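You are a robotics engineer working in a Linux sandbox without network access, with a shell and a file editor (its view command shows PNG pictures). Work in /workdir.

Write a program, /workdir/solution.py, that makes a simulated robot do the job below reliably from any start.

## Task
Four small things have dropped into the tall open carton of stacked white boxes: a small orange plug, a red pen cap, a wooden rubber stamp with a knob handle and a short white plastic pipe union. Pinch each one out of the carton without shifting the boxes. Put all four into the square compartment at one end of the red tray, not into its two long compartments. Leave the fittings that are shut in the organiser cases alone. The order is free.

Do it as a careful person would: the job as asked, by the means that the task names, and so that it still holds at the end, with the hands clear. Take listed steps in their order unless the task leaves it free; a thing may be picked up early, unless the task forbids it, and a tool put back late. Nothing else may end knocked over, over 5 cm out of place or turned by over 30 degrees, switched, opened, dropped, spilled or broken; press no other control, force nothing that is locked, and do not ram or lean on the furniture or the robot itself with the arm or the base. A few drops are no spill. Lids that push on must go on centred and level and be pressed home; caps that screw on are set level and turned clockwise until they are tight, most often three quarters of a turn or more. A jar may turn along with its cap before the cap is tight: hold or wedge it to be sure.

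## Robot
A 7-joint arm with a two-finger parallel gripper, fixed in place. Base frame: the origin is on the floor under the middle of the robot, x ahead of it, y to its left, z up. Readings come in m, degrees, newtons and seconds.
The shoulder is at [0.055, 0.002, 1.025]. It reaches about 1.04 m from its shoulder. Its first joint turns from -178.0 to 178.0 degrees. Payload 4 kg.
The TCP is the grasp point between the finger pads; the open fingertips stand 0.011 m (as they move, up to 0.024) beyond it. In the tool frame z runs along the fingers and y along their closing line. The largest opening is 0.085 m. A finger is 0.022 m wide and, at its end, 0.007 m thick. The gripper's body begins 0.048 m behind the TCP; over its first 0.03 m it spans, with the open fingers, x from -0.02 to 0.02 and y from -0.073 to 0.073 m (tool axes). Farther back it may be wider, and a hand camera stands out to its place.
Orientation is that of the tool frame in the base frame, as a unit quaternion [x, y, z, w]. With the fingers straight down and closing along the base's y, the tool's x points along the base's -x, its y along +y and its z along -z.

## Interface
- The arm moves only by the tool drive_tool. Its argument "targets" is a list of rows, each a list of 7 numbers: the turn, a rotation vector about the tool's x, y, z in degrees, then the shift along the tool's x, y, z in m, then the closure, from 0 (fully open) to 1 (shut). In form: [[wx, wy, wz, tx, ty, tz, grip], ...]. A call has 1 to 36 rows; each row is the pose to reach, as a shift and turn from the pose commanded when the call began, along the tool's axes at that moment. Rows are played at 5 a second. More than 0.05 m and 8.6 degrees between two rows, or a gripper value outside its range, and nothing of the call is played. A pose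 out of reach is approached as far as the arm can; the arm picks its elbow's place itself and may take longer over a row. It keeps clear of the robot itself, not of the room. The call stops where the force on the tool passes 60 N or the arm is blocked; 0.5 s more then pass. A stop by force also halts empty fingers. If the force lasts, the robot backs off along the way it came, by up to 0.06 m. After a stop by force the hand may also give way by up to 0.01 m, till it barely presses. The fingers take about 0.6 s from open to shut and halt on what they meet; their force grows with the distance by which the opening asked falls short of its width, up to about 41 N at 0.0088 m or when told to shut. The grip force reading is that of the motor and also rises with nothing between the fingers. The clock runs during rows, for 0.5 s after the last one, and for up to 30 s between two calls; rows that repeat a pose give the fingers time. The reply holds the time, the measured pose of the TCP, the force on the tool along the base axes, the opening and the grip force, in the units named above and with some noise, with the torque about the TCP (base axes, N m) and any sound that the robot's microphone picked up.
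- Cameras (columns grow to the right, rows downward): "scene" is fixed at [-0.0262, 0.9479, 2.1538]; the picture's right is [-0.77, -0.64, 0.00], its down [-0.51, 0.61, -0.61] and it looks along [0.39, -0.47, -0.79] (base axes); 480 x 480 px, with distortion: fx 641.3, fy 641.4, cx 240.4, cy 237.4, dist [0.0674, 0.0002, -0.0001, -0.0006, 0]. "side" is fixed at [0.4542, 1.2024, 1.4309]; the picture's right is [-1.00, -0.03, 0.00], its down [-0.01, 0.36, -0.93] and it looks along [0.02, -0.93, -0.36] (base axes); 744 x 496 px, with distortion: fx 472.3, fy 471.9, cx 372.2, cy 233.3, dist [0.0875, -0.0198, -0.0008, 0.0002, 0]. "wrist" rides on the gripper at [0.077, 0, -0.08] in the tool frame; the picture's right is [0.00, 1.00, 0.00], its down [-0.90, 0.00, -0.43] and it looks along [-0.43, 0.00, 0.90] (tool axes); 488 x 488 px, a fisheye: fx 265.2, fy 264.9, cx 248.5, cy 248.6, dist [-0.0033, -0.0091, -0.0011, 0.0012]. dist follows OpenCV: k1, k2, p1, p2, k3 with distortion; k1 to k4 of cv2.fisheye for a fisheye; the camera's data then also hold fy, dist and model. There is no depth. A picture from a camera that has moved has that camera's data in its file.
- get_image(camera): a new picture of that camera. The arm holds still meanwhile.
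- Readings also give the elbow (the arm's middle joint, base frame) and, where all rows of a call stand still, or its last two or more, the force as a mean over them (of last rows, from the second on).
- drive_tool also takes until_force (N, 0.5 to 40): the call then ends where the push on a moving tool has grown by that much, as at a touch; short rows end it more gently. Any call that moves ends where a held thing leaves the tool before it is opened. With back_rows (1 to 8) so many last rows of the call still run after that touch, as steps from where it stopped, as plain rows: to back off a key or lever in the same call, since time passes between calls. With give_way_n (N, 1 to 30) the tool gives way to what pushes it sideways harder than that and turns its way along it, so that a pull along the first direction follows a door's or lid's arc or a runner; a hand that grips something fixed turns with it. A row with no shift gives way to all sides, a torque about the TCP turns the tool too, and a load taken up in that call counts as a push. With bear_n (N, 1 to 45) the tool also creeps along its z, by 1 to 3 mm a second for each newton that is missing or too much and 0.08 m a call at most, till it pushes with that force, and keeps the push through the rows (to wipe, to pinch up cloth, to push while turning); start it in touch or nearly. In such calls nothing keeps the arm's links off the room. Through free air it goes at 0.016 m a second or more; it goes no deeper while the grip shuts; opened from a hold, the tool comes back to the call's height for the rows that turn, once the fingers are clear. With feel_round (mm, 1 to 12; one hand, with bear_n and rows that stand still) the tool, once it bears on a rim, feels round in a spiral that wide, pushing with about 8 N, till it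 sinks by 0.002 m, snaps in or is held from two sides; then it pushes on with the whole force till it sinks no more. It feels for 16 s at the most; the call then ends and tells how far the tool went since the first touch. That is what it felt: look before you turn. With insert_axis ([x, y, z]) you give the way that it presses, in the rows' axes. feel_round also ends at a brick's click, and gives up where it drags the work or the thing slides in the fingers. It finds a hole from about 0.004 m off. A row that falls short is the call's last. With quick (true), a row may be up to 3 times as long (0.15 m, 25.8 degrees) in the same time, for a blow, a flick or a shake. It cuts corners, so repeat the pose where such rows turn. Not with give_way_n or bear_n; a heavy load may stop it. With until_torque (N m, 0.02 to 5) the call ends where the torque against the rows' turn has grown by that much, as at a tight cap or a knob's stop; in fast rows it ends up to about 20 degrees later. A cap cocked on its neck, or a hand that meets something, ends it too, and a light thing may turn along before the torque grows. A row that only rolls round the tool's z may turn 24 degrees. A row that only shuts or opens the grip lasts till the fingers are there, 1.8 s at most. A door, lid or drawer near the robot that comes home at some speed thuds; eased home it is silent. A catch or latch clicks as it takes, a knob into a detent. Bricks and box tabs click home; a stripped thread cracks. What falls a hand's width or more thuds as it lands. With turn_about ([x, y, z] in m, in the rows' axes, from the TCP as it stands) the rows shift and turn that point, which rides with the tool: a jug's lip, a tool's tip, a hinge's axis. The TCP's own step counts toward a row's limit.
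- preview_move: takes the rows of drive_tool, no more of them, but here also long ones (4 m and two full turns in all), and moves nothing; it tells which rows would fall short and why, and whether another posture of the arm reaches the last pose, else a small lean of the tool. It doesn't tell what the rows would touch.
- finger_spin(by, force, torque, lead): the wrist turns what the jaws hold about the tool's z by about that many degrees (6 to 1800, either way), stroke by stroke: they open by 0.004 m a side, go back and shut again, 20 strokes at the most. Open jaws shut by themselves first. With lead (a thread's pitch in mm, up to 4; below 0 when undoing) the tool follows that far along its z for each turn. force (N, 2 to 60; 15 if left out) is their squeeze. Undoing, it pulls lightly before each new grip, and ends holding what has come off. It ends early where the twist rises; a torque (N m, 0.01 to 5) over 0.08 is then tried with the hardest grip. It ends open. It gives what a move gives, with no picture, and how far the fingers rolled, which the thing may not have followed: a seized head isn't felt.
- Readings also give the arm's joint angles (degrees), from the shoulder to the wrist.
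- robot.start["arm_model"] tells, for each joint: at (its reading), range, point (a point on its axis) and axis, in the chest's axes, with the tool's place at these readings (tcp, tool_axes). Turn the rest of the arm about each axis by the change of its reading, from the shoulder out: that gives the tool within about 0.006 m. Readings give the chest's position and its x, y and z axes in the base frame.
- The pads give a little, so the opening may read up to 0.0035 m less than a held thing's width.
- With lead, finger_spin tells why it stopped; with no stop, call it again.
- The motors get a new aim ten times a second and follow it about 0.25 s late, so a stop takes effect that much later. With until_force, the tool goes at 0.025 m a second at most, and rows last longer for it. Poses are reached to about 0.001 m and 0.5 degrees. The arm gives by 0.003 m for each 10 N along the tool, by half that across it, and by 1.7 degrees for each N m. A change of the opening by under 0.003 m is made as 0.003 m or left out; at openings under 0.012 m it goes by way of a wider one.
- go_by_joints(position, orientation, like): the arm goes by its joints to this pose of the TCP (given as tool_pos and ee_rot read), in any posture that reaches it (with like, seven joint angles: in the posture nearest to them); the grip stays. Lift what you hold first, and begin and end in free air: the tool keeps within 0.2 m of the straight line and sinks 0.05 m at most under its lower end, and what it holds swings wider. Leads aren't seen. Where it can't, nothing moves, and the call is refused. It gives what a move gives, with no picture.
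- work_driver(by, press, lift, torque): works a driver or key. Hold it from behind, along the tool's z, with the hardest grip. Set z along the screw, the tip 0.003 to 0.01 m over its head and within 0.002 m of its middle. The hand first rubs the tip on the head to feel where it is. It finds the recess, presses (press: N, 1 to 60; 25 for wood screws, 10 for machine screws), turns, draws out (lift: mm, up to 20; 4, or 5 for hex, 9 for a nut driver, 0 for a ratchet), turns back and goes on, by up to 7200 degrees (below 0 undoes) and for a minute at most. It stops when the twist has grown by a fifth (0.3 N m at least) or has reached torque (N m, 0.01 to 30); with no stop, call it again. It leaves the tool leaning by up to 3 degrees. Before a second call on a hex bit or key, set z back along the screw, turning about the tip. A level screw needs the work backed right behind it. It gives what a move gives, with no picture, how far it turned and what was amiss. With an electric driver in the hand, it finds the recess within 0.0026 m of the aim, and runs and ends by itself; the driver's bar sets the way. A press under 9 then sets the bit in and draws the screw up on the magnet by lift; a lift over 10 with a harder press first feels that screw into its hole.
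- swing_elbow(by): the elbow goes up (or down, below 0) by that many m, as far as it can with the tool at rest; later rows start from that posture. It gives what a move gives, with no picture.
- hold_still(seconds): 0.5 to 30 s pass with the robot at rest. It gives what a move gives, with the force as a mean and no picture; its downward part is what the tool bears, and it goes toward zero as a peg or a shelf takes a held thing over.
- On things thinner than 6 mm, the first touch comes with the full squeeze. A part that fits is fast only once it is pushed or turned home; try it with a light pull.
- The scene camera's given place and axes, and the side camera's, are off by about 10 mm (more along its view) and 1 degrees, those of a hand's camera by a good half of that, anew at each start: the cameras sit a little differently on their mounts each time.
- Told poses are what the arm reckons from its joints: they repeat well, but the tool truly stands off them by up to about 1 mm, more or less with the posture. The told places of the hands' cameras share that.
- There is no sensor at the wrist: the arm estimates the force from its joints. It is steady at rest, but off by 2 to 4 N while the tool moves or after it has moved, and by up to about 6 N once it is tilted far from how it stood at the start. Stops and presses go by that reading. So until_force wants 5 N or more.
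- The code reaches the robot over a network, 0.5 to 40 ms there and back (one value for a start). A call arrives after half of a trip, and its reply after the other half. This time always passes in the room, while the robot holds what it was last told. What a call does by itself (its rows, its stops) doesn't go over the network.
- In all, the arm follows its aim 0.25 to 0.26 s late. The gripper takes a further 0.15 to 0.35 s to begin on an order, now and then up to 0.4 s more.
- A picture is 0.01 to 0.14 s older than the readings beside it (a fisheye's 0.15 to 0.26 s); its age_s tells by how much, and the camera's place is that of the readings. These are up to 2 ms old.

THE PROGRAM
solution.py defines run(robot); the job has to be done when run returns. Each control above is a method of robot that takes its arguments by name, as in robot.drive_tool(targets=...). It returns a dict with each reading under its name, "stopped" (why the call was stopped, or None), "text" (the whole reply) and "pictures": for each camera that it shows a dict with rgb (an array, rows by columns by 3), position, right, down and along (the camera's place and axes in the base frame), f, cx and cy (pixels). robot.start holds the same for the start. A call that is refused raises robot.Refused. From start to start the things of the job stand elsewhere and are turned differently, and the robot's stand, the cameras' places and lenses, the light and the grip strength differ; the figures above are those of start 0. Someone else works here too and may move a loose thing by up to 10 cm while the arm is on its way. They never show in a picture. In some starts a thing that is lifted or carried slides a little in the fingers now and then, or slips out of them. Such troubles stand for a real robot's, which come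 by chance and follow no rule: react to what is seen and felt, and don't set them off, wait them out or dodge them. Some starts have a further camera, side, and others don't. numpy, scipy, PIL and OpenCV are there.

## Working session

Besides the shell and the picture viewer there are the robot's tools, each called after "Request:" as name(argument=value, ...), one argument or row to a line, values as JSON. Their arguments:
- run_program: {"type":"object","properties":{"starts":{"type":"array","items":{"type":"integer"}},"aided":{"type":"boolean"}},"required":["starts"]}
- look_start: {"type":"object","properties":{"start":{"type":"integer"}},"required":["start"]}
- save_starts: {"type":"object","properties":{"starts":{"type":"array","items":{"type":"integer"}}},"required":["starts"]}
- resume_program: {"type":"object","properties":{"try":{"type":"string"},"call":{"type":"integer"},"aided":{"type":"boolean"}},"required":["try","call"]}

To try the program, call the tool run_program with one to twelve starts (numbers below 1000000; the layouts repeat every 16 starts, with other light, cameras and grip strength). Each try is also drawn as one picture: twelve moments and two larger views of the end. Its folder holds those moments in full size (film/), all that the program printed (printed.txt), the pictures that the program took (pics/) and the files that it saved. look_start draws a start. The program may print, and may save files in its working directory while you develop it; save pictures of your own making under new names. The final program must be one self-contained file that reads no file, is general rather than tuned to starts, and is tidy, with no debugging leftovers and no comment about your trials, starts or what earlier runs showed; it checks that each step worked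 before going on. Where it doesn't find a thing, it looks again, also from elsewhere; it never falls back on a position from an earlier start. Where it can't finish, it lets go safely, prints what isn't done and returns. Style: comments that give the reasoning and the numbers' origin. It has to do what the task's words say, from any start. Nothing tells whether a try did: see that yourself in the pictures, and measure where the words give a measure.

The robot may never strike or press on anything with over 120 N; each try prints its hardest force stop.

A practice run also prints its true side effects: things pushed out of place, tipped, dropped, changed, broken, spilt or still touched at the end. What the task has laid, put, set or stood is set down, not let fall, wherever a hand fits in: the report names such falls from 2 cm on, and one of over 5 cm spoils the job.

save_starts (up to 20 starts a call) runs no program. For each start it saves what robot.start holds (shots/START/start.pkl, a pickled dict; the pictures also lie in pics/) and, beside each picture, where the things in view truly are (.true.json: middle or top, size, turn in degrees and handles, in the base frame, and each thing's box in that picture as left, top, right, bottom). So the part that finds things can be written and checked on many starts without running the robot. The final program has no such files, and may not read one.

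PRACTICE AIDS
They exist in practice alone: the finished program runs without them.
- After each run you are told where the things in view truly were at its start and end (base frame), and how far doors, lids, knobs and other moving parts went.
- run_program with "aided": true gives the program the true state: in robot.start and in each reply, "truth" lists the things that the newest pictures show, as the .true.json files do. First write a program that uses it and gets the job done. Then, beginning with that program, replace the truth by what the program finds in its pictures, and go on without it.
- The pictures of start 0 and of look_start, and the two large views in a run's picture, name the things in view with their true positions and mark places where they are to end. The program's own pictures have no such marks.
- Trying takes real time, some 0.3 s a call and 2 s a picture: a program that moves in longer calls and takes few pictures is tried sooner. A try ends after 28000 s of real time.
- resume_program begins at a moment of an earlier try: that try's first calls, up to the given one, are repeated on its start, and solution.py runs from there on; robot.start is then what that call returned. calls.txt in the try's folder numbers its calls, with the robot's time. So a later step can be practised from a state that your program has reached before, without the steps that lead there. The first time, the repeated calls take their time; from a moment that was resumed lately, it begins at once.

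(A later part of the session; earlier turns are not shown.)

```bash
cd /workdir && cat src/3_world.py src/4_plan.py
```

```text
# ------------------------------------------------------------------------------------------------- the things

@dataclass(frozen=True, eq=False)
class Kind:
    """A thing turned about its z, with its foot at z = 0."""
    name: str
    profile: tuple          # (radius, z) from the foot up
    bore: float             # radius of the hole in its top, or 0
    base: tuple             # half length, half width and height of a block under it, or ()
    pinch_z: float          # where the pads take it
    pinch_width: float

    @property
    def height(self):
        return self.profile[-1][1]

    @cached_property
    def solids(self):
        parts = [block([-max(r0, r1)] * 2 + [z0], [max(r0, r1)] * 2 + [z1], round=True)
                 for (r0, z0), (r1, z1) in zip(self.profile, self.profile[1:]) if z1 > z0]
        if self.base:
            parts.append(block([-self.base[0], -self.base[1], 0], self.base))
        return parts

    @cached_property
    def points(self):
        radii, heights = np.array(self.profile).T
        levels = [(np.interp(z, heights, radii), z) for z in np.arange(heights[0] + 0.004, heights[-1], 0.008)]
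        foot = [(r, heights[0]) for r in np.arange(0.002, radii[0] - 0.003, 0.007)]
        parts = [tube_points(r, z, z, 0.006)[::2] for r, z in foot + levels + list(self.profile)]
        if self.base:
            parts.append(box_points([-self.base[0], -self.base[1], 0], self.base, 0.0075))
        return np.vstack(parts)

    @cached_property
    def rests(self):
        """The frames in which it can rest with its middle over the origin of a level floor, upright first."""
        def on_its_side(low_radius, roll):
            # It rolls on its widest part near the foot and on the part near the top that touches next.
            z0 = self.base[2] if self.base else max(z for r, z in self.profile if r == low_radius)
            dip = min(np.arctan2(low_radius - r, z - z0) for r, z in self.profile if z > z0)
            lies_flat = z0 > self.height / 2
            return turn([0, np.pi / 2 + (0 if lies_flat else dip), 0]) @ yawed(roll)

        if self.base:
            axes = [np.eye(3), on_its_side(self.base[1], np.pi / 2), on_its_side(self.base[0], 0)]
        else:
            axes = [np.eye(3), on_its_side(max(r for r, z in self.profile), 0)]
            if self.profile[0][0] != self.profile[-1][0]:
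                axes.append(turn([0, np.pi, 0]))
        return [Frame(np.array([*(-R[:2, 2] * self.height / 2), -(self.points @ R[2]).min()]), R) for R in axes]


PLUG = Kind("orange plug", ((0.0155, 0), (0.0155, 0.002), (0.0114, 0.002), (0.0106, 0.02)), 0.0086, (), 0.0165, 0.023)
CAP = Kind("red pen cap", ((0.0086, 0), (0.0086, 0.0395), (0.0068, 0.042)), 0, (), 0.032, 0.018)
STAMP = Kind("rubber stamp", ((0.008, 0.0205), (0.008, 0.046), (0.014, 0.0585), (0.014, 0.069), (0.0115, 0.074),
                              (0.0062, 0.078)), 0, (0.0305, 0.0145, 0.0205), 0.064, 0.028)
UNION = Kind("pipe union", ((0.0191, 0), (0.0191, 0.0295), (0.0222, 0.0295), (0.0222, 0.0505), (0.0191, 0.0505),
                            (0.0191, 0.08)), 0.0143, (), 0.069, 0.038)
# Low things go first: for them the hand must dip deepest into the compartment, so it has to be emptiest.
KINDS = (PLUG, CAP, STAMP, UNION)

# The tray's frame lies in the middle of its rim, with x toward the square compartment.
TRAY_HALF = (0.1815, 0.0705)
TRAY_HEIGHT, TRAY_FLOOR, DIVIDER_TOP, DIVIDER_X, DIVIDER_END = 0.0875, -0.0835, -0.0165, 0.062, 0.03
SQUARE_LOW, SQUARE_HIGH = np.array([0.066, -0.066]), np.array([0.177, 0.066])

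# The carton's frame lies in the middle of its rim, with y along it. Its flaps hang down outside.
CARTON_HALF, CARTON_HEIGHT, FLAP_LENGTH = (0.136, 0.216), 0.308, 0.145


def walls(half, depth, thickness):
    """The four walls under a rectangular rim."""
    (x, y), t = half, thickness / 2
    return ([block([s * x - t, -y - t, -depth], [s * x + t, y + t, 0]) for s in (-1, 1)]
            + [block([-x - t, s * y - t, -depth], [x + t, s * y + t, 0]) for s in (-1, 1)])


TRAY_WALLS = walls(TRAY_HALF, TRAY_HEIGHT, 0.008) + [
    block([DIVIDER_X - 0.003, -TRAY_HALF[1], TRAY_FLOOR], [DIVIDER_X + 0.003, DIVIDER_END + 0.002, DIVIDER_TOP]),
    block([-TRAY_HALF[0], -0.003, TRAY_FLOOR], [DIVIDER_X, 0.003, DIVIDER_TOP])]


def flap_hinge(side):
    """Frame on the middle of one of the carton's four sides: x points out, y along the hinge. Also half its length."""
    axes = yawed(side * np.pi / 2)
    return Frame(axes[:, 0] * CARTON_HALF[side % 2], axes), CARTON_HALF[1 - side % 2]


def flap(side, angle):
    """A flap that stands off the wall by angle, filled in down to the wall so that no finger goes behind it."""
    hinge, half = flap_hinge(side)
    return [block([-0.004, -half, -FLAP_LENGTH], [0.005, half, 0]).within(hinge @ Frame(np.zeros(3), turn([0, -a, 0])))
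            for a in (angle, angle / 2)]


class World:
    """What is known of the bench."""

    def __init__(self):
        self.tray = None        # Frame
        self.carton = None      # Frame
        self.flaps = []         # angle of each flap off its wall
        self.fill = None        # height of the packed boxes' top layer in the carton
        self.boxes = []         # Solids: the boxes stacked on that layer
        self.clutter = []       # Solids: whatever else stands on and behind the bench
        self.things = {}        # Kind: Frame

    @property
    def bench(self):
        return self.tray.p[2] - TRAY_HEIGHT

    def floors(self):
        """The level surfaces on which things stand."""
        x, y = CARTON_HALF
        return [block([-2, -2, 0], [2, 2, self.bench]),
                block([-x, -y, -CARTON_HEIGHT], [x, y, self.fill - self.carton.p[2]]).within(self.carton),
                block([-TRAY_HALF[0], -TRAY_HALF[1], -TRAY_HEIGHT], [*TRAY_HALF, TRAY_FLOOR]).within(self.tray)]

    def fixtures(self):
        carton = walls(CARTON_HALF, CARTON_HEIGHT, 0.008) + [s for i, a in enumerate(self.flaps) for s in flap(i, a)]
        return ([s.within(self.carton) for s in carton] + [s.within(self.tray) for s in TRAY_WALLS]
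                + self.boxes + self.clutter)

    def obstacles(self, but=None):
        """Everything that stands up from the floors, save one thing."""
        return self.fixtures() + [solid.within(frame) for kind, frame in self.things.items() if kind is not but
                                  for solid in kind.solids]

    def in_square(self, kind):
        """Whether a thing lies down in the square compartment; 4 mm allow for the error of the fits."""
        if kind not in self.things:
            return False
        points = self.tray.into(self.things[kind].out(kind.points))
        return bool((points[:, :2] > SQUARE_LOW - 0.004).all() and (points[:, :2] < SQUARE_HIGH + 0.006).all()
                    and points[:, 2].min() < TRAY_FLOOR + 0.04)


# --------------------------------------------------------------------------------------------------- planning

ENOUGH = 0.009          # clearance beyond this gains nothing: pose and model errors add up to some 3 mm
FLOOR_GAP = 0.003       # of the fingertips over a floor
PLAY = 0.016            # by which the fingers open wider than a thing to go round it
RELEASE_PLAY = 0.009    # and to let it go


@dataclass(frozen=True, eq=False)
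class Move:
    """A tool pose at a thing, the opening there, its clearance, its merit, and the width between the pads."""
    tool: Frame
    opening: float
    room: float
    merit: float
    width: float = 0.0


@dataclass(frozen=True, eq=False)
class Load:
    """A thing in the fingers."""
    kind: Kind
    held: Frame             # its frame in the tool's
    width: float
    up: np.ndarray          # what was up when it was pinched, in the tool's axes

    @property
    def release(self):
        return round(self.width + RELEASE_PLAY, 3)

    @cached_property
    def body(self):
        return self.held.out(self.kind.points)

    @cached_property
    def fingers(self):
        """The part of the hand that can get below the tray's rim."""
        hand = hand_points(self.release)
        return hand[hand[:, 2] > -0.118]

    @cached_property
    def rests(self):
        """The thing's resting frames that keep the hand above it."""
        kind, up = self.kind, self.up @ self.held.R
        if kind.base:
            ups = [rest.R[2] * [sx, sy, 1] for rest in kind.rests for sx, sy in ((1, 1), (-1, -1))][1:]
        else:
            side = np.append(np.hypot(*kind.rests[1].R[2, :2]) * unit(up[:2]), kind.rests[1].R[2, 2])
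            ups = [UP] + [-UP] * (kind is not CAP) + [side] * int(abs(up[2]) < 0.7)
        if kind is PLUG:
            # It tips over only at 60 degrees, so it may land 15 degrees askew, which lets the hand stand straighter.
            ups.append(UP - np.tan(15 * DEG) * np.append(unit(self.held.R[2, :2]), 0))
        axes = [Rotation.align_vectors([UP], [u])[0].as_matrix() for u in ups if (self.held.R @ u)[2] < -0.55]
        return [Frame(np.array([*(-R[:2, 2] * kind.height / 2), -(kind.points @ R[2]).min()]), R) for R in axes]


def tightness(room):
    """The cost of a clearance: 1 at 4 mm, and e times as much for each 3 mm less."""
    return np.exp((0.004 - room) / 0.003)


def best_first(bounds, exact):
    """Yield (index, value) in falling order of exact(index), which is worked out only where its bound asks for it."""
    known = {}
    for index in np.argsort(-bounds):
        while known and max(known.values()) >= bounds[index]:
            top = max(known, key=known.get)
            yield top, known.pop(top)
        known[index] = exact(index)
    yield from sorted(known.items(), key=lambda item: -item[1])


class Planner:
    def __init__(self, arm, world):
        self.arm, self.world = arm, world

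    def leg(self, start, goal, step=0.012):
        """Poses along a straight line, leaning outward where the reach asks for it; None if that doesn't do."""
        (lean0, twist0), (lean1, twist1) = self.arm.lean_and_twist(start), self.arm.lean_and_twist(goal)
        swing = np.linalg.norm(lean1 - lean0) + abs(twist1 - twist0)
        share = np.linspace(0, 1, int(max(np.linalg.norm(goal.p - start.p) / step, swing / (3 * DEG))) + 2)[1:, None]
        poses = self.arm.within_reach(start.p + share * (goal.p - start.p), lean0 + share * (lean1 - lean0),
                                      twist0 + share[:, 0] * (twist1 - twist0))
        if poses is None:
            return None
        axes = np.concatenate([start.R[None], poses.R])
        jumps = Rotation.from_matrix(np.swapaxes(axes[:-1], 1, 2) @ axes[1:]).magnitude()
        return poses if jumps.max() < 7 * DEG else None

    def room_along(self, poses, points, solids, far):
        """Clearance of the hand, what it holds, and the forearm (a 50 mm tube, with 15 mm for the elbow's drift)."""
        _, elbow, wrist = self.arm.posture(poses)
        forearm = wrist[:, None] + np.linspace(0.1, 1, 10)[:, None] * (elbow - wrist)[:, None]
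        return min(clearance(solids, poses, points, far).min(), distance_to(solids, forearm, far + 0.065).min() - 0.065)

    def route(self, start, goal, points, solids):
        """Legs from start to goal: straight if that is clear, else up, across and down, stepping aside if need be."""
        ends = self.room_along(stacked([start, goal]), points, solids, 0.025)
        top = max(start.p[2], goal.p[2])
        asides = [np.zeros(3)] + [r * np.array([*bearing(a), 0]) for r in (0.04, 0.08) for a in np.arange(8) * np.pi / 4]
        checked = {}

        def clear_leg(a, b, need):
            key = (a.p.tobytes(), a.R.tobytes(), b.p.tobytes(), b.R.tobytes())
            if key not in checked:
                poses = self.leg(a, b)
                checked[key] = poses, -1 if poses is None else self.room_along(poses, points, solids, 0.025)
            return checked[key][0] if checked[key][1] >= need else None

        def way_up(end, z, need, downward):
            for aside in asides:
                corners = [Frame(end.p + aside, end.R), Frame(np.array([*(end.p + aside)[:2], z]), end.R)]
                lean, twist = self.arm.lean_and_twist(end)
                corners = self.arm.within_reach(np.array([c.p for c in corners]), lean, twist)
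                if corners is None:
                    continue
                pairs = [(a, b) for a, b in ((end, corners[0]), (corners[0], corners[1]))
                         if np.linalg.norm(a.p - b.p) > 0.002]
                legs = [clear_leg(*(pair[::-1] if downward else pair), need) for pair in pairs]
                if all(leg is not None for leg in legs):
                    return legs[::-1] if downward else legs, corners[1]
            return None, None

        for wish in (0.02, 0.012, 0.006):
            need = min(wish, ends - 0.001)
            straight = clear_leg(start, goal, need)
            if straight is not None:
                return [straight]
            for z in np.arange(top, max(top, self.world.carton.p[2] + 0.2) + 0.01, 0.025):
                rise, first = way_up(start, z, need, False)
                fall, last = way_up(goal, z, need, True)
                across = None if rise is None or fall is None else clear_leg(first, last, need)
                if across is not None:
                    return rise + [across] + fall
        raise Trouble("no clear way for the hand")

    def way_out(self, tool, rise):
        """The straight way up from a pose at a thing; None if the arm can't follow it."""
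        return self.leg(tool, Frame(tool.p + rise * UP, tool.R), step=0.008)

    def lift(self, tool, points, kind, rise):
        """The way up with a thing in the fingers, slanted a little if that draws it away from what stands beside it."""
        solids, ways = self.world.obstacles(but=kind), []
        for slant in [np.zeros(2)] + [r * bearing(a) for r in (0.1, 0.25) for a in np.arange(8) * np.pi / 4]:
            way = self.leg(tool, Frame(tool.p + rise * np.append(slant, 1), tool.R), step=0.006)
            if way is not None:
                ways.append((tightness(clearance(solids, way, points, ENOUGH)).mean() + 0.2 * np.hypot(*slant), way))
        if not ways:
            raise Trouble("the arm can't lift from here")
        return min(ways, key=lambda item: item[0])[1]

    def grasps(self, kind):
        """Pinches across the thing's axis, best first. A pinch askew to the axis would wrench the thing round."""
        thing = self.world.things[kind]
        axis, spot = thing.R[:, 2], thing.out([[0, 0, kind.pinch_z]])[0]
        if abs(axis[2]) < 0.7 and not kind.base:
            spot = thing.out([[0, 0, kind.height / 2]])[0]
        elif axis[2] < 0:
            spot = thing.out([[0, 0, kind.height - kind.pinch_z]])[0]
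        width = 2 * max(r for r, z in kind.profile) if axis[2] < 0.7 else kind.pinch_width
        # A long straight wall may also be taken nearer to its top, where that clears something.
        lean, heading, side, higher = grid(np.r_[0.5, 7, 13:53:3] * DEG, self.arm.azimuth(spot) + np.arange(36) * 10 * DEG,
                                           [1, -1], [0, 0.005, 0.01] if kind is UNION and axis[2] > 0.9 else [0]).T
        fingers = swung(lean[:, None] * bearing(heading)) @ -UP
        upright = abs(axis[2]) > 0.98
        closing = unit(np.cross(fingers, UP if upright else axis)) * side[:, None]
        axes = np.stack([np.cross(closing, fingers), closing, fingers], -1)
        # The spot lies 11 mm inside the tips, which is half a pad's width, unless the floor keeps the tips higher.
        p = spot - (tip_depth(width) - 0.011) * fingers
        floor = thing.out(kind.points)[:, 2].min() + (0.002 if kind is PLUG and axis[2] > 0.7 else 0)
        tips = grid([-0.011, 0.011], [-width / 2 - PLAY, width / 2 + PLAY], [tip_depth(width - 0.003)])
        raised = np.maximum(floor + FLOOR_GAP - Frame(p, axes).out(tips)[..., 2].min(1), 0)
        tools = Frame(p + (raised + higher)[:, None] * UP, axes)
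        usable = self.arm.reaches(tools, spare=3) & (raised < 0.007) & (np.abs(closing[:, 2]) < 0.45)
        tools, lean, raised = tools[usable], lean[usable], (raised + higher)[usable]
        roll = self.arm.posture(tools)[0][:, 6]
        penalty = 0.3 * lean + 0.05 * np.abs(roll) + 50 * raised + 0.5 * np.maximum(-tools.R[:, 2, 0], 0)
        solids = self.world.obstacles(but=kind)
        own = [solid.within(thing) for solid in kind.solids]
        # With less play the hand fits into tighter spots, but has to be aimed better.
        choices = [(index, play) for play in (PLAY, 0.01) for index in range(len(tools))]
        bounds = -np.concatenate([tightness(clearance(solids, tools, hand_points(width + play)[::5], ENOUGH))
                                  + penalty + tightness(play / 2) for play in (PLAY, 0.01)])
        rooms = {}

        def merit(choice):
            index, play = choices[choice]
            hand, way = hand_points(width + play), self.way_out(tools[index], self.hover_height(kind, tools[index]))
            if way is None or clearance(own, way, hand, ENOUGH).min() < 0.0005:
                return -np.inf
            rooms[choice] = self.room_along(stacked([tools[index], way]), hand, solids, ENOUGH)
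            return -tightness(rooms[choice]) - penalty[index] - tightness(play / 2)

        for choice, value in best_first(bounds, merit):
            if rooms.get(choice, -1) < 0.001:
                return
            yield Move(tools[choices[choice][0]], width + choices[choice][1], rooms[choice], value, width)

    def hover_height(self, kind, tool):
        """How far over a grasp the fingertips are clear of the thing and of whatever stands close round it."""
        thing = self.world.things[kind]
        top = thing.out(kind.points)[:, 2].max()
        for rim, half in ((self.world.carton, CARTON_HALF), (self.world.tray, TRAY_HALF)):
            if (np.abs(rim.into(thing.p)[:2]) < np.array(half) + 0.03).all() and thing.p[2] > rim.p[2] - 0.1:
                top = max(top, rim.p[2])
        return top + 0.045 - tool.p[2]

    def places(self, load, spacing):
        """The tool poses that stand a load on the floor of the square compartment, with a rough clearance each."""
        tray, kind = self.world.tray, load.kind
        x, y, yaw = grid(*[np.arange(low + 0.012, high - 0.011, spacing) for low, high in zip(SQUARE_LOW, SQUARE_HIGH)],
                         np.arange(0, 2 * np.pi, spacing * 2000 * DEG)).T
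        on_floor = tray @ Frame(np.c_[x, y, np.full(len(x), TRAY_FLOOR)], yawed(yaw))
        tools = stacked([on_floor @ rest @ load.held.inverse for rest in load.rests])
        tools = tools[self.arm.reaches(tools, spare=3)]
        tools = tools[clearance(self.tray_limits(kind), tools, load.body[::5], 0.002) > 0.001]
        if not len(tools):
            raise Trouble(f"no room for the {kind.name}")
        room = np.minimum(clearance(self.tray_limits(kind), tools, load.body[::3], ENOUGH),
                          clearance(self.tray_solids(kind), tools, load.fingers[::5], ENOUGH))
        return tools[room > min(0.001, room.max() - 0.002)], room[room > min(0.001, room.max() - 0.002)]

    def tray_solids(self, kind):
        return [solid for solid in self.world.obstacles(but=kind) if solid.distance(self.world.tray.p) < 0.45]

    def tray_limits(self, kind):
        """For a thing, the gap in the cross divider counts as a wall, so that none stands partly in a long compartment."""
        return self.tray_solids(kind) + [
            block([0, -TRAY_HALF[1], TRAY_FLOOR], [SQUARE_LOW[0], TRAY_HALF[1], DIVIDER_TOP]).within(self.world.tray)]

    def reserve(self, loads):
        """Share out the compartment among loads that come in this order; returns the space that the later ones need.

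        Each load in turn moves to its best place while the others stand, from a few different beginnings.
        """
        if len(loads) < 2:
            return np.zeros((0, 3))
        options = [self.places(load, 0.0075) for load in loads]
        shapes = [np.vstack([load.body[::2], load.fingers[::3]]) for load in loads]

        @lru_cache(maxsize=None)
        def crowding(mover, other, pick):
            tools, fixed = options[mover][0], options[other][0][pick]
            first = loads[min(mover, other)]
            later = (fixed @ first.held).inverse @ tools if mover > other else (tools @ first.held).inverse @ fixed
            return tightness(clearance(first.kind.solids, later, shapes[max(mover, other)], 2 * ENOUGH))

        def cost(mover, picks, others):
            return tightness(options[mover][1]) + sum(crowding(mover, other, picks[other]) for other in others)

        random, everyone, results = np.random.default_rng(0), range(len(loads)), []
        for _ in range(2 * len(loads)):
            picks = [random.integers(len(tools)) for tools, room in options]
            for mover in np.tile(random.permutation(len(loads)), 3):
                picks[mover] = cost(mover, picks, [i for i in everyone if i != mover]).argmin()
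            results.append((sum(cost(i, picks, range(i))[picks[i]] for i in everyone), picks))
        picks = min(results)[1]
        return np.vstack([options[i][0][picks[i]].out(shapes[i]) for i in everyone[1:]])

    def set_down(self, load, reserved):
        """The best pose in which to let go of a load, keeping clear of the reserved points as well."""
        tools, rough = self.places(load, 0.005)
        solids, limits, hand = self.tray_solids(load.kind), self.tray_limits(load.kind), hand_points(load.release)
        # A lying thing may roll, so standing straight is preferred; so is a last joint near its middle.
        things = tools @ load.held
        extra = 0.03 * np.abs(self.arm.posture(tools)[0][:, 6]) + 0.3 * (np.abs(things.R[:, 2, 2]) < 0.99)
        if len(reserved):
            extra += tightness(clearance(load.kind.solids, things.inverse, reserved, 2 * ENOUGH))
        rooms = {}

        def merit(index):
            rooms[index] = min(clearance(solids, tools[index:index + 1], hand, ENOUGH)[0],
                               clearance(limits, tools[index:index + 1], load.body, ENOUGH)[0])
            return -tightness(rooms[index]) - extra[index]

        for index, value in itertools.islice(best_first(-tightness(rough) - extra, merit), 60):
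            way = self.way_out(tools[index], TRAY_HEIGHT + 0.02)
            if way is not None and rooms[index] > 0 and self.room_along(
                    way, np.vstack([hand, load.body]), solids, ENOUGH) > rooms[index] - 0.0015:
                return Move(tools[index], load.release, rooms[index], value)
        raise Trouble(f"no room for the {load.kind.name}")

    def load_of(self, kind, grasp):
        return Load(kind, grasp.tool.inverse @ self.world.things[kind], grasp.width, grasp.tool.R[2])

    def pick(self, kind, later):
        """The best grasp that also lets the hand into the compartment, and the space to keep for the later kinds."""
        grasps = list(itertools.islice(self.grasps(kind), 60))
        if not grasps:
            raise Trouble(f"no clear grasp for the {kind.name}")
        coming = [self.load_of(other, grasp) for other in later for grasp in itertools.islice(self.grasps(other), 1)]
        try:
            reserved = self.reserve([self.load_of(kind, grasps[0])] + coming)
        except Trouble:
            reserved = np.zeros((0, 3))
        totals = {}
        for grasp in grasps:
            load = self.load_of(kind, grasp)
            # Grasps that hold a thing alike allow the same set-downs.
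            likeness = tuple(np.round(np.r_[load.up * 20, np.abs(load.held.R[:, 0 if kind.base else 2]) * 3]))
            best = max(totals.values(), key=lambda total: total[0], default=(-np.inf, None))
            if len(totals) >= 10 or best[0] > grasp.merit - 0.6:
                break
            if likeness not in totals:
                try:
                    totals[likeness] = grasp.merit + self.set_down(load, reserved).merit, grasp
                except Trouble:
                    totals[likeness] = -np.inf, None
        grasp = max(totals.values(), key=lambda total: total[0])[1]
        if grasp is None:
            raise Trouble(f"no room for the {kind.name}")
        return grasp, reserved
```

```bash
cd /workdir && cat src/5_see.py dev/lib.py dev/truthworld.py dev/aided_tail.py
```

```text
# --------------------------------------------------------------------------------------------------- pictures

BINS = 12       # of an edge's direction in a picture, 15 degrees each


class View:
    """One picture of the hand's camera, a fisheye."""

    def __init__(self, picture, tool, opening, mount):
        self.picture, self.rgb, self.tool, self.opening = picture, picture["rgb"], tool, opening
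        axes = np.column_stack([picture["right"], picture["down"], picture["along"]])
        self.told = Frame(np.array(picture["position"], float), Rotation.from_matrix(axes).as_matrix())
        self.focal, self.centre = np.array([picture["f"], picture["fy"]]), np.array([picture["cx"], picture["cy"]])
        self.lens = np.array(picture["dist"][:4], float)
        self.remount(mount)

    def remount(self, mount):
        """Correct the camera's told frame, and mark the pixels that show neither the hand nor the lens's dark rim."""
        self.frame = self.told @ mount
        self.free = np.zeros(self.rgb.shape[:2], np.uint8)
        cv2.circle(self.free, self.centre.round().astype(int), int(self.focal[0]), 1, -1)
        for part in hand_parts(self.opening):
            cv2.fillConvexPoly(self.free, cv2.convexHull(self.project(self.tool.out(part)).round().astype(np.int32)), 0)
        self.free = cv2.erode(self.free, np.ones((7, 7)), borderValue=0)

    def project(self, points):
        x, y, z = np.moveaxis(self.frame.into(points), -1, 0).astype(np.float32)
        k, off_axis = self.lens.astype(np.float32), np.sqrt(x * x + y * y) + np.float32(1e-9)
        angle = np.minimum(np.arctan2(off_axis, z), 1.5)
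        square = angle * angle
        scale = angle * (1 + square * (k[0] + square * (k[1] + square * (k[2] + square * k[3])))) / off_axis
        return np.stack([x * scale, y * scale], -1) * self.focal.astype(np.float32) + self.centre.astype(np.float32)

    def own_rays(self, pixels):
        """Directions in the camera's axes."""
        bent = (np.asarray(pixels, float) - self.centre) / self.focal
        angles = np.linspace(0, 1.5, 600)
        angle = np.interp(np.linalg.norm(bent, axis=-1), angles * np.polyval([*self.lens[::-1], 1], angles ** 2), angles)
        return np.concatenate([unit(bent) * np.sin(angle)[..., None], np.cos(angle)[..., None]], -1)

    def rays(self, pixels):
        return self.own_rays(pixels) @ self.frame.R.T

    def cells(self, pixels):
        """Row and column of each pixel; those outside the picture get its border, which is never free."""
        return tuple(np.clip(pixels[..., 1 - i] + 0.5, 0, self.free.shape[i] - 1).astype(np.int32) for i in (0, 1))

    def sees(self, points, solids):
        return (self.free[self.cells(self.project(points))] > 0) & ~hidden(solids, self.frame.p, points)

    @cached_property
    def hsv(self):
        """Hue in degrees (red is 0), saturation and brightness."""
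        hsv = cv2.cvtColor(cv2.GaussianBlur(self.rgb.astype(np.float32), (0, 0), 1.0), cv2.COLOR_RGB2HSV)
        hsv[..., 0] = (hsv[..., 0] + 180) % 360 - 180
        return hsv

    @cached_property
    def features(self):
        """SIFT features well away from the hand, whose place in the picture isn't known before the calibration."""
        points, descriptors = cv2.SIFT_create(1200, contrastThreshold=0.015).detectAndCompute(
            cv2.cvtColor(self.rgb, cv2.COLOR_RGB2GRAY), cv2.erode(self.free, np.ones((41, 41))))
        # OpenCV's SIFT doubles the picture first, which shifts its points by a quarter pixel.
        return self.own_rays(np.array([point.pt for point in points]).reshape(-1, 2) - 0.25), descriptors

    @cached_property
    def edges(self):
        """Thin edges to a fraction of a pixel: their places, normals and strengths (0 to 1)."""
        # Divided by the light round it, an edge is as strong in shade as in sun; the 20 keeps dark parts' grain down.
        image = cv2.GaussianBlur(self.rgb.astype(np.float32), (0, 0), 0.9)
        light = cv2.GaussianBlur(image, (0, 0), 8) + 20
        gx, gy = cv2.Sobel(image, -1, 1, 0) / light, cv2.Sobel(image, -1, 0, 1) / light
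        xx, yy, xy = (gx * gx).sum(2), (gy * gy).sum(2), 2 * (gx * gy).sum(2)
        normal, size = bearing(np.arctan2(xy, xx - yy) / 2), np.sqrt(xx + yy + np.hypot(xx - yy, xy))
        size /= np.percentile(size[self.free > 0], 25)
        steps = (normal * np.minimum(size * 30, 30000)[..., None]).astype(np.int16)
        on_edge = cv2.Canny(steps[..., 0], steps[..., 1], 45, 90, L2gradient=True) > 0
        places, normal, peak = np.argwhere(on_edge)[:, ::-1], normal[on_edge], size[on_edge]
        before, after = (ndimage.map_coordinates(size, (places + s * normal).T[::-1], order=1) for s in (-1, 1))
        shift = np.clip((before - after) / (2 * (before + after - 2 * peak) - 1e-9), -0.6, 0.6)
        return (places + normal * shift[:, None]).astype(np.float32), normal, np.minimum(peak / 5, 1)

    @cached_property
    def edge_tables(self):
        """For each bin of direction and each pixel: the nearest edge within 20 degrees, and how dense such edges are."""
        places, normals, strengths = self.edges
        nearest, density = [], []
        for wanted in bearing(np.arange(BINS) * np.pi / BINS):
            alike = np.flatnonzero(np.abs(normals @ wanted) > np.cos(20 * DEG))
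            index, weight = np.zeros(self.free.shape, np.int32), np.zeros(self.free.shape, np.float32)
            index[self.cells(places[alike])], weight[self.cells(places[alike])] = alike, strengths[alike]
            labels = cv2.distanceTransformWithLabels((weight == 0).astype(np.uint8), cv2.DIST_L2, 5,
                                                     labelType=cv2.DIST_LABEL_PIXEL)[1]
            nearest.append(np.append(0, index[weight > 0])[labels].astype(np.uint16))
            density.append(cv2.GaussianBlur(weight, (0, 0), 8)[::4, ::4].copy())
        return np.array(nearest), np.array(density)

    def across(self, points, tangents):
        """The normals, in the picture, of edges that run along these tangents."""
        along = unit(self.project(points + 0.001 * tangents) - self.project(points))
        return np.stack([along[..., 1], -along[..., 0]], -1)

    def match(self, pixels, normals, scale):
        """For each expected edge: the offset of the nearest like one, its fit (0 to 1), and the fit by chance."""
        (places, _, strengths), (nearest, density) = self.edges, self.edge_tables
        bins = np.round(np.arctan2(normals[..., 1], normals[..., 0]) * BINS / np.pi).astype(np.int32) % BINS
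        rows, columns = self.cells(pixels)
        index, free = nearest[bins, rows, columns], self.free[rows, columns]
        dx, dy = places[index, 0] - pixels[..., 0], places[index, 1] - pixels[..., 1]
        offset, aside = dx * normals[..., 0] + dy * normals[..., 1], dx * normals[..., 1] - dy * normals[..., 0]
        fit = strengths[index] * np.exp(-(offset / scale) ** 2 / 2 - (aside / (scale + 1)) ** 2 / 2)
        chance = 1 - np.exp(-np.float32(2.5 * scale) * density[bins, rows // 4, columns // 4])
        return offset, fit * free, chance * free


def calibrate(views):
    """The camera's true frame in its told one, and the points in the room that the views agree on.

    The arm's poses are good to a millimetre, so the mount is the one correction that makes the rays through
    matching features meet. Turning the hand between the views tells its shift from that of the room.
    """
    matcher, pairs = cv2.BFMatcher(), []
    for (i, first), (j, second) in itertools.combinations(enumerate(views), 2):
        if min(len(first.features[0]), len(second.features[0])) > 2:
            pairs += [(i, best.queryIdx, j, best.trainIdx)
                      for best, next_best in matcher.knnMatch(first.features[1], second.features[1], k=2)
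                      if best.distance < 0.7 * next_best.distance]
    if len(pairs) < 60:
        raise Trouble("too few features to calibrate the camera")
    i, a, j, b = np.array(pairs).T
    offsets = np.cumsum([0] + [len(view.features[0]) for view in views])
    a, b, rays = a + offsets[i], b + offsets[j], np.vstack([view.features[0] for view in views])
    told, owner = stacked([view.told for view in views]), np.repeat(np.arange(len(views)), np.diff(offsets))

    def lines(x):
        cameras = told @ Frame(x[3:], turn(x[:3]))
        return cameras.p[owner], np.einsum("nij,nj->ni", cameras.R[owner], rays)

    def misses(x):
        eyes, directions = lines(x)
        first, second = (np.cross(eyes[b] - eyes[a], directions[k]) for k in (a, b))
        angles = (first * directions[b]).sum(1) / np.sqrt((first ** 2 + second ** 2).sum(1) + 1e-12)
        return angles * views[0].focal[0]

    x = np.zeros(6)
    for pixels in (2, 0.3):
        # The last six terms keep the mount near its told place (1 degree, 10 mm) where the features say little.
        x = least_squares(lambda x: np.append(misses(x), 0.3 * x / np.repeat([DEG, 0.01], 3)), x,
                          loss="cauchy", f_scale=pixels, x_scale=0.01).x

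    # A point counts if one feature meets its matches in two other views there, at a usable angle.
    eyes, directions = lines(x)
    base, cosine = eyes[b] - eyes[a], (directions[a] * directions[b]).sum(1)
    depth = (base * (directions[a] - cosine[:, None] * directions[b])).sum(1) / (1 - cosine ** 2 + 1e-12)
    good = (np.abs(misses(x)) < 0.7) & (cosine < np.cos(8 * DEG)) & (depth > 0.1) & (depth < 1)
    points = (eyes[a] + depth[:, None] * directions[a])[good]
    repeated = cKDTree(points).query(points, k=3)[0][:, 2] < 0.004
    return Frame(x[3:], turn(x[:3])), points[repeated]


# ------------------------------------------------------------------------------------------ fitting the models

@dataclass(frozen=True, eq=False)
class Outline:
    """Short pieces of a model's possible edges, each with the normals of the two faces that meet there."""
    points: np.ndarray
    tangents: np.ndarray
    faces: np.ndarray
    solids: list            # which hide parts of it

    def __add__(self, other):
        return Outline(np.vstack([self.points, other.points]), np.vstack([self.tangents, other.tangents]),
                       np.vstack([self.faces, other.faces]), self.solids + other.solids)

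    def seen_from(self, eye, frame):
        """Points and tangents of the pieces that show: the silhouette, and sharp creases turned to the eye."""
        sight = unit(frame.into(eye) - self.points)
        facing = np.einsum("nkj,nj->nk", self.faces, sight) > 0
        sharp = (self.faces[:, 0] * self.faces[:, 1]).sum(1) < 0.6
        shown = np.flatnonzero(np.where(sharp, facing.any(1), facing[:, 0] != facing[:, 1])
                               & (np.abs((self.tangents * sight).sum(1)) < 0.95))
        shown = shown[~hidden(self.solids, frame.into(eye), self.points[shown])]
        return frame.out(self.points[shown]), self.tangents[shown] @ frame.R.T


def straight_edge(start, end, faces, step):
    start, end = np.array(start, float), np.array(end, float)
    count = max(1, round(np.linalg.norm(end - start) / step))
    return Outline(start + (np.arange(count)[:, None] + 0.5) / count * (end - start),
                   np.tile(unit(end - start), (count, 1)), np.tile(np.array(faces, float), (count, 1, 1)), [])


def joined(outlines):
    return sum(outlines[1:], outlines[0])


def box_outline(solid, step):
    edges = []
    for axis, first, second in itertools.product(range(3), (-1, 1), (-1, 1)):
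        along, faces = solid.frame.R[:, axis] * solid.half[axis], np.roll(solid.frame.R.T, -axis, 0)[1:] * [[first], [second]]
        middle = solid.frame.p + np.roll(solid.half, -axis)[1:] @ faces
        edges.append(straight_edge(middle - along, middle + along, faces, step))
    return replace(joined(edges), solids=[solid.shrunk(0.0005)])


@lru_cache(maxsize=None)
def thing_outline(kind):
    """Lines along its sides every 7.5 degrees, a ring at each bend of its profile, and its base; pieces of 3 mm."""
    profile = np.array(((0, kind.profile[0][1]),) + kind.profile + ((kind.bore, kind.height),)
                       + ((kind.bore, kind.height - 0.01),) * int(kind.bore > 0))
    if kind is UNION:
        profile = np.vstack([[[kind.bore, 0.01], [kind.bore, 0]], profile[1:]])
    normals = unit(np.diff(profile, axis=0))[:, ::-1] * [1, -1]
    parts = []

    def around(pair, angle):
        return np.append(pair[0] * bearing(angle), pair[1])

    for (low, high), normal in zip(zip(profile, profile[1:]), normals):
        if high[1] > low[1]:
            parts += [straight_edge(around(low, a), around(high, a), [around(normal, a + s * 3.75 * DEG) for s in (-1, 1)],
                                    0.003) for a in np.arange(48) * 7.5 * DEG]
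    for (radius, z), below, above in zip(profile[1:], normals, normals[1:]):
        if below[0] * above[1] > below[1] * above[0] and not (kind.base and z == kind.base[2]):
            angles = np.linspace(0, 2 * np.pi, round(2 * np.pi * radius / 0.003), endpoint=False)
            parts.append(Outline(np.array([around((radius, z), a) for a in angles]),
                                 np.array([around((1, 0), a + np.pi / 2) for a in angles]),
                                 np.array([[around(below, a), around(above, a)] for a in angles]), []))
    if kind.base:
        parts.append(box_outline(kind.solids[-1], 0.003))
    cores = [block([-min(r0, r1)] * 2 + [z0], [min(r0, r1)] * 2 + [z1], round=True).shrunk(0.0005)
             for (r0, z0), (r1, z1) in zip(kind.profile, kind.profile[1:]) if z1 > z0]
    outline = joined(parts)
    return replace(outline, solids=outline.solids + cores)


def showing(outline, frame, view, solids):
    points, tangents = outline.seen_from(view.frame.p, frame)
    seen = view.sees(points, solids)
    return points[seen], tangents[seen]


def agreement(outline, frame, views, solids, scale=1.0):
    """The share of an outline's showing pieces that lie on edges beyond chance, and how many show."""
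    total, count = 0.0, 0
    for view in views:
        points, tangents = showing(outline, frame, view, solids)
        _, fit, chance = view.match(view.project(points), view.across(points, tangents), scale)
        total, count = total + (fit - chance).sum(), count + len(points)
    return total / (count + 10), count


# What a fit may change: turns about x, y, z, then shifts along them.
ON_FLOOR, UPRIGHT, FREE = [2, 3, 4], [2, 3, 4, 5], [0, 1, 2, 3, 4, 5]


def refine(outline, frame, views, solids, freedom, scales=(3, 2, 1.4, 1)):
    """Move a model till its edges lie on those of the pictures (least squares, heeding ever nearer edges only)."""
    for scale in scales:
        pieces = [[frame.inverse.out(points), tangents @ frame.R]
                  for points, tangents in (showing(outline, frame, view, solids) for view in views)]
        for _ in range(3):
            pivot = frame.out([outline.points.mean(0)])[0]
            # A little damping (a pixel's worth for 2 degrees or 1 mm) holds what the edges leave open.
            normal, pull = np.diag(np.repeat([1 / (2 * DEG), 1 / 0.001], 3) ** 2), np.zeros(6)
            for view, (points, tangents) in zip(views, pieces):
                points, tangents = frame.out(points), tangents @ frame.R.T
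                pixels, normals = view.project(points), view.across(points, tangents)
                offset, fit, _ = view.match(pixels, normals, scale)
                sideways = unit(np.cross(points - view.frame.p, tangents))
                gain = ((view.project(points + 0.001 * sideways) - pixels) * normals).sum(1) / 0.001
                rows = gain[:, None] * np.c_[np.cross(points - pivot, sideways), sideways]
                normal, pull = normal + (rows.T * fit) @ rows, pull + (rows.T * fit) @ offset
            step = np.zeros(6)
            step[freedom] = np.linalg.solve(normal[np.ix_(freedom, freedom)], pull[freedom])
            frame = Frame(pivot + step[3:] + turn(step[:3]) @ (frame.p - pivot), turn(step[:3]) @ frame.R)
    return frame
import sys,pickle,json,time,glob,os
os.environ['OMP_NUM_THREADS']=os.environ['OPENBLAS_NUM_THREADS']='1'
for _f in sorted(glob.glob('/workdir/src/[1-9]*.py'))+['/workdir/dev/truthworld.py']: exec(compile(open(_f).read(),_f,'exec'))
np.set_printoptions(precision=4,suppress=True,linewidth=200)
ID=Frame(np.zeros(3),np.eye(3))
def load(run,tags=None,cal=True):
    D=pickle.load(open(f'/workdir/runs/{run}/log.pkl','rb'));V=[]
    for r in D['log']:
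        if 'wrist' in r['pictures'] and (tags is None or r['tag'].split()[0] in tags):
            s=r['state'];v=View(r['pictures']['wrist'],Frame(np.array(s['tool_pos']),Rotation.from_quat(s['ee_rot']).as_matrix()),s['gripper_width'],ID)
            v.tag=r['tag'];v.truth={t['name']:t for t in r.get('truth',[])};v.state=s;V.append(v)
    if cal:
        f=f'/workdir/dev/cache/{run}.npy'
        if not os.path.exists(f):
            m,_=calibrate([v for v in V if v.tag.split()[0] in('sweep','carton','tray','hover','over','left','end','lifted','survey')]);np.save(f,np.c_[m.p,m.R])
        a=np.load(f);D['mount']=Frame(a[:,0],a[:,1:])
        for v in V:v.remount(D['mount'])
    return D,V
def draw(v,items,centre=None,half=60,zoom=3,edges=False,gain=1):
    im=np.clip(v.rgb[...,::-1]*float(gain),0,255).astype(np.uint8);c=np.array([244,244]) if centre is None else v.project(centre)
    o=np.clip(c-half,0,488-2*half).astype(int);im=cv2.resize(im[o[1]:o[1]+2*half,o[0]:o[0]+2*half],None,fx=zoom,fy=zoom,interpolation=cv2.INTER_CUBIC)
    P=lambda u:((u-o+.5)*zoom-.5).round().astype(int)
    if edges:
        for u in P(v.edges[0]):
            if 0<=u[0]<im.shape[1] and 0<=u[1]<im.shape[0]: im[u[1],u[0]]=(255,255,0)
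    for pts,col in items:
        for u in P(v.project(pts)):cv2.circle(im,(int(u[0]),int(u[1])),1,col,-1)
    return im
def sheet(ims,n,f='w.png'):
    ims=list(ims);ims+=[ims[0]*0]*(-len(ims)%n);cv2.imwrite('/workdir/dev/'+f,np.vstack([np.hstack(ims[i:i+n]) for i in range(0,len(ims),n)]))
TRUE={'pipe plug':PLUG,'marker cap':CAP,'rubber stamp':STAMP,'pipe union':UNION}
REFBOX=[(.073,.141,.07,.13,-5,1.186),(.066,.004,.04,.11,6,1.23),(.054,.146,.06,.12,82,1.218),(-.006,.014,.05,.2,9,1.198),(.054,-.012,.05,.16,4,1.198),(-.022,.015,.052,.115,13,1.238),(-.078,.152,.06,.09,-12,1.25)]
def true_frame(t):
    k=TRUE[t['name']]
    R=yawed(np.radians(t['yaw']))@turn([0,np.radians(t['tilt']),0])
    return Frame(np.array(t['centre'])-R[:,2]*k.height/2,R)
def true_world(truth):
    T={t['name']:t for t in truth};w=World()
    a=np.radians(T['pipe plug']['yaw']);Rc=yawed(a);C=np.array(T['pipe plug']['centre'])-Rc@[-.08,-.132,0];C[2]=1.19
    w.carton=level_frame(C,a-5*DEG);w.fill=1.153;w.flaps=list(np.radians([8,8,14,26.5]))
    for x,y,sx,sy,yw,top in REFBOX:
        w.boxes.append(block([-sx/2,-sy/2,1.15],[sx/2,sy/2,top]).within(level_frame([*(C+Rc@[x,y,0])[:2],0],a+yw*DEG)))
    t=T['parts tray'];w.tray=level_frame([*t['centre'][:2],.9695],np.radians(t['yaw']))
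    for n,k in TRUE.items():w.things[k]=true_frame(T[n])
    return w

import pickle, time
class Rec:
    def __init__(s,robot):
        s.r=robot;s.start=robot.start;s.Refused=robot.Refused;s.log=[];s.tag='';s.state=robot.start;s.f=open('log.txt','w');s.n=0
    def say(s,*a): print(*a,file=s.f,flush=True)
    def __getattr__(s,n):
        def call(**k):
            r=getattr(s.r,n)(**k);s.n+=1
            if n=='get_image':
                s.log.append(dict(r,tag=s.tag,state={a:b for a,b in s.state.items() if a not in('pictures','truth')}));s.say(s.n,'picture',s.tag)
            else:
                s.state=r;s.say(s.n,n,len(k.get('targets',[])),{a:b for a,b in k.items() if a not in('targets','like','orientation')},'t',r['time_s'],r['tool_pos'],'F',r['wrist_force'],'w',r['gripper_width'],r['grip_force'],'q',np.round(r['joint angles']).astype(int).tolist(),r['stopped'],[l for l in r['text'].split('\n') if ':' not in l[:16] or 'sound' in l][1:])
            return r
        return call
def run(robot):
    np.set_printoptions(precision=4,suppress=True,linewidth=200)
    rec=Rec(robot)
    try: job(rec)
    except Trouble as e: print('TROUBLE',e)
    finally: pickle.dump(dict(log=rec.log,start=robot.start),open('log.pkl','wb'))
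def job(rec):
    arm=Arm(rec);w=true_world(rec.start['truth']);pl=Planner(arm,w)
    def look(tag):
        rec.tag=tag;r=rec.get_image(camera='wrist');seen=[]
        for t in r['truth']:
            if t['name'] in TRUE:
                k=TRUE[t['name']];f=true_frame(t);d=np.linalg.norm(f.p-w.things[k].p);w.things[k]=f;seen.append(k)
                if d>.002:rec.say('   moved',k.name,round(d,4),t)
            if t['name']=='parts tray':
                f=level_frame([*t['centre'][:2],.9695],np.radians(t['yaw']))
                if np.linalg.norm(f.p-w.tray.p)>.001:rec.say('   tray moved',f.p-w.tray.p);print('tray moved',f.p-w.tray.p)
                w.tray=f
        return seen
    def travel(goal,load=None):
        hand=hand_points(round(arm.opening,3));pts=hand if load is None else np.vstack([hand,load.body])
        legs=pl.route(arm.tool,goal,pts,w.obstacles(but=load and load.kind)+w.floors())
        for leg in legs:
            if not arm.travel(leg,settle=3*(leg is legs[-1])):raise Trouble('stopped '+str(arm.state['stopped']))
        arm.raise_elbow()
    t=arm.tool;arm.glide(Frame(np.array([*t.p[:2],1.24]),t.R),settle=0)
    arm.glide(arm.polar(arm.azimuth(t.p),.34,1.35,35*DEG,np.sign(arm.state['joint angles'][6])*90*DEG),settle=0)
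    arm.go_by_joints(arm.polar(arm.azimuth(w.tray.p),.36,1.38,42*DEG))
    for n,k in enumerate(KINDS):
      try:
        for attempt in range(3):
            g,res=pl.pick(k,KINDS[n+1:]);before=w.things[k]
            travel(pl.way_out(g.tool,pl.hover_height(k,g.tool))[-1]);arm.set_fingers(g.opening)
            look('hover '+k.name)
            if np.linalg.norm(before.p-w.things[k].p)<.002:break
            print('moved',k.name,w.carton.into(before.p),w.carton.into(w.things[k].p))
        arm.travel(pl.leg(arm.tool,g.tool,.008),until_force=8);look('at '+k.name);rec.say('   err',arm.tool.p-g.tool.p)
        arm.set_fingers(g.width-.009);look('shut '+k.name)
        load=pl.load_of(k,replace(g,tool=arm.tool));pts=np.vstack([hand_points(round(arm.opening,3)),load.body])
        def check(tag):
            look(tag+' '+k.name);mid=[[0,0,k.height/2]];d=arm.tool.into(w.things[k].out(mid))[0]-load.held.out(mid)[0]
            a=np.degrees(np.arccos(np.clip(w.things[k].R[2,2],-1,1))-np.arccos(np.clip((arm.tool@load.held).R[2,2],-1,1)))
            rec.say('   in hand',d,round(a,1))
            if np.linalg.norm(d)>.002 or abs(a)>4:print('slid',k.name,tag,d,round(a,1),arm.opening)
            return replace(load,held=Frame(load.held.p+d,load.held.R)) if np.linalg.norm(d)>.002 else load
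        ok=arm.travel(pl.lift(arm.tool,pts,k,pl.hover_height(k,g.tool)));load=check('lifted')
        if not ok:raise Trouble('lift '+str(arm.state['stopped']))
        p=pl.set_down(load,res);travel(pl.way_out(p.tool,TRAY_HEIGHT+.05)[-1],load);load=check('over')
        p=pl.set_down(load,res);travel(pl.way_out(p.tool,TRAY_HEIGHT+.02)[-1],load)
        arm.travel(pl.leg(arm.tool,Frame(p.tool.p+.012*UP,p.tool.R),.008),until_force=10);load=check('low')
        arm.glide(Frame(p.tool.p-.008*UP,p.tool.R),step=.001,until_force=5,settle=0);rec.say('   touch',arm.tool.p-p.tool.p,p.room);look('touch '+k.name)
        arm.set_fingers(p.opening);look('open '+k.name)
        arm.travel(pl.way_out(arm.tool,TRAY_HEIGHT+.05));look('left '+k.name)
      except Trouble as e:
        print(k.name,e);rec.say('TROUBLE',e);rec.hold_still(seconds=2);arm.state=rec.state;look('trouble '+k.name)
        rec.tag='trouble';r=rec.get_image(camera='scene');print([t for t in r['truth'] if TRUE.get(t['name']) is k])
        if arm.opening>k.pinch_width-.005:raise
    travel(arm.polar(arm.azimuth(w.tray.p),.36,1.3,30*DEG));look('end');print([w.in_square(k) for k in KINDS],arm.state['time_s'])
```

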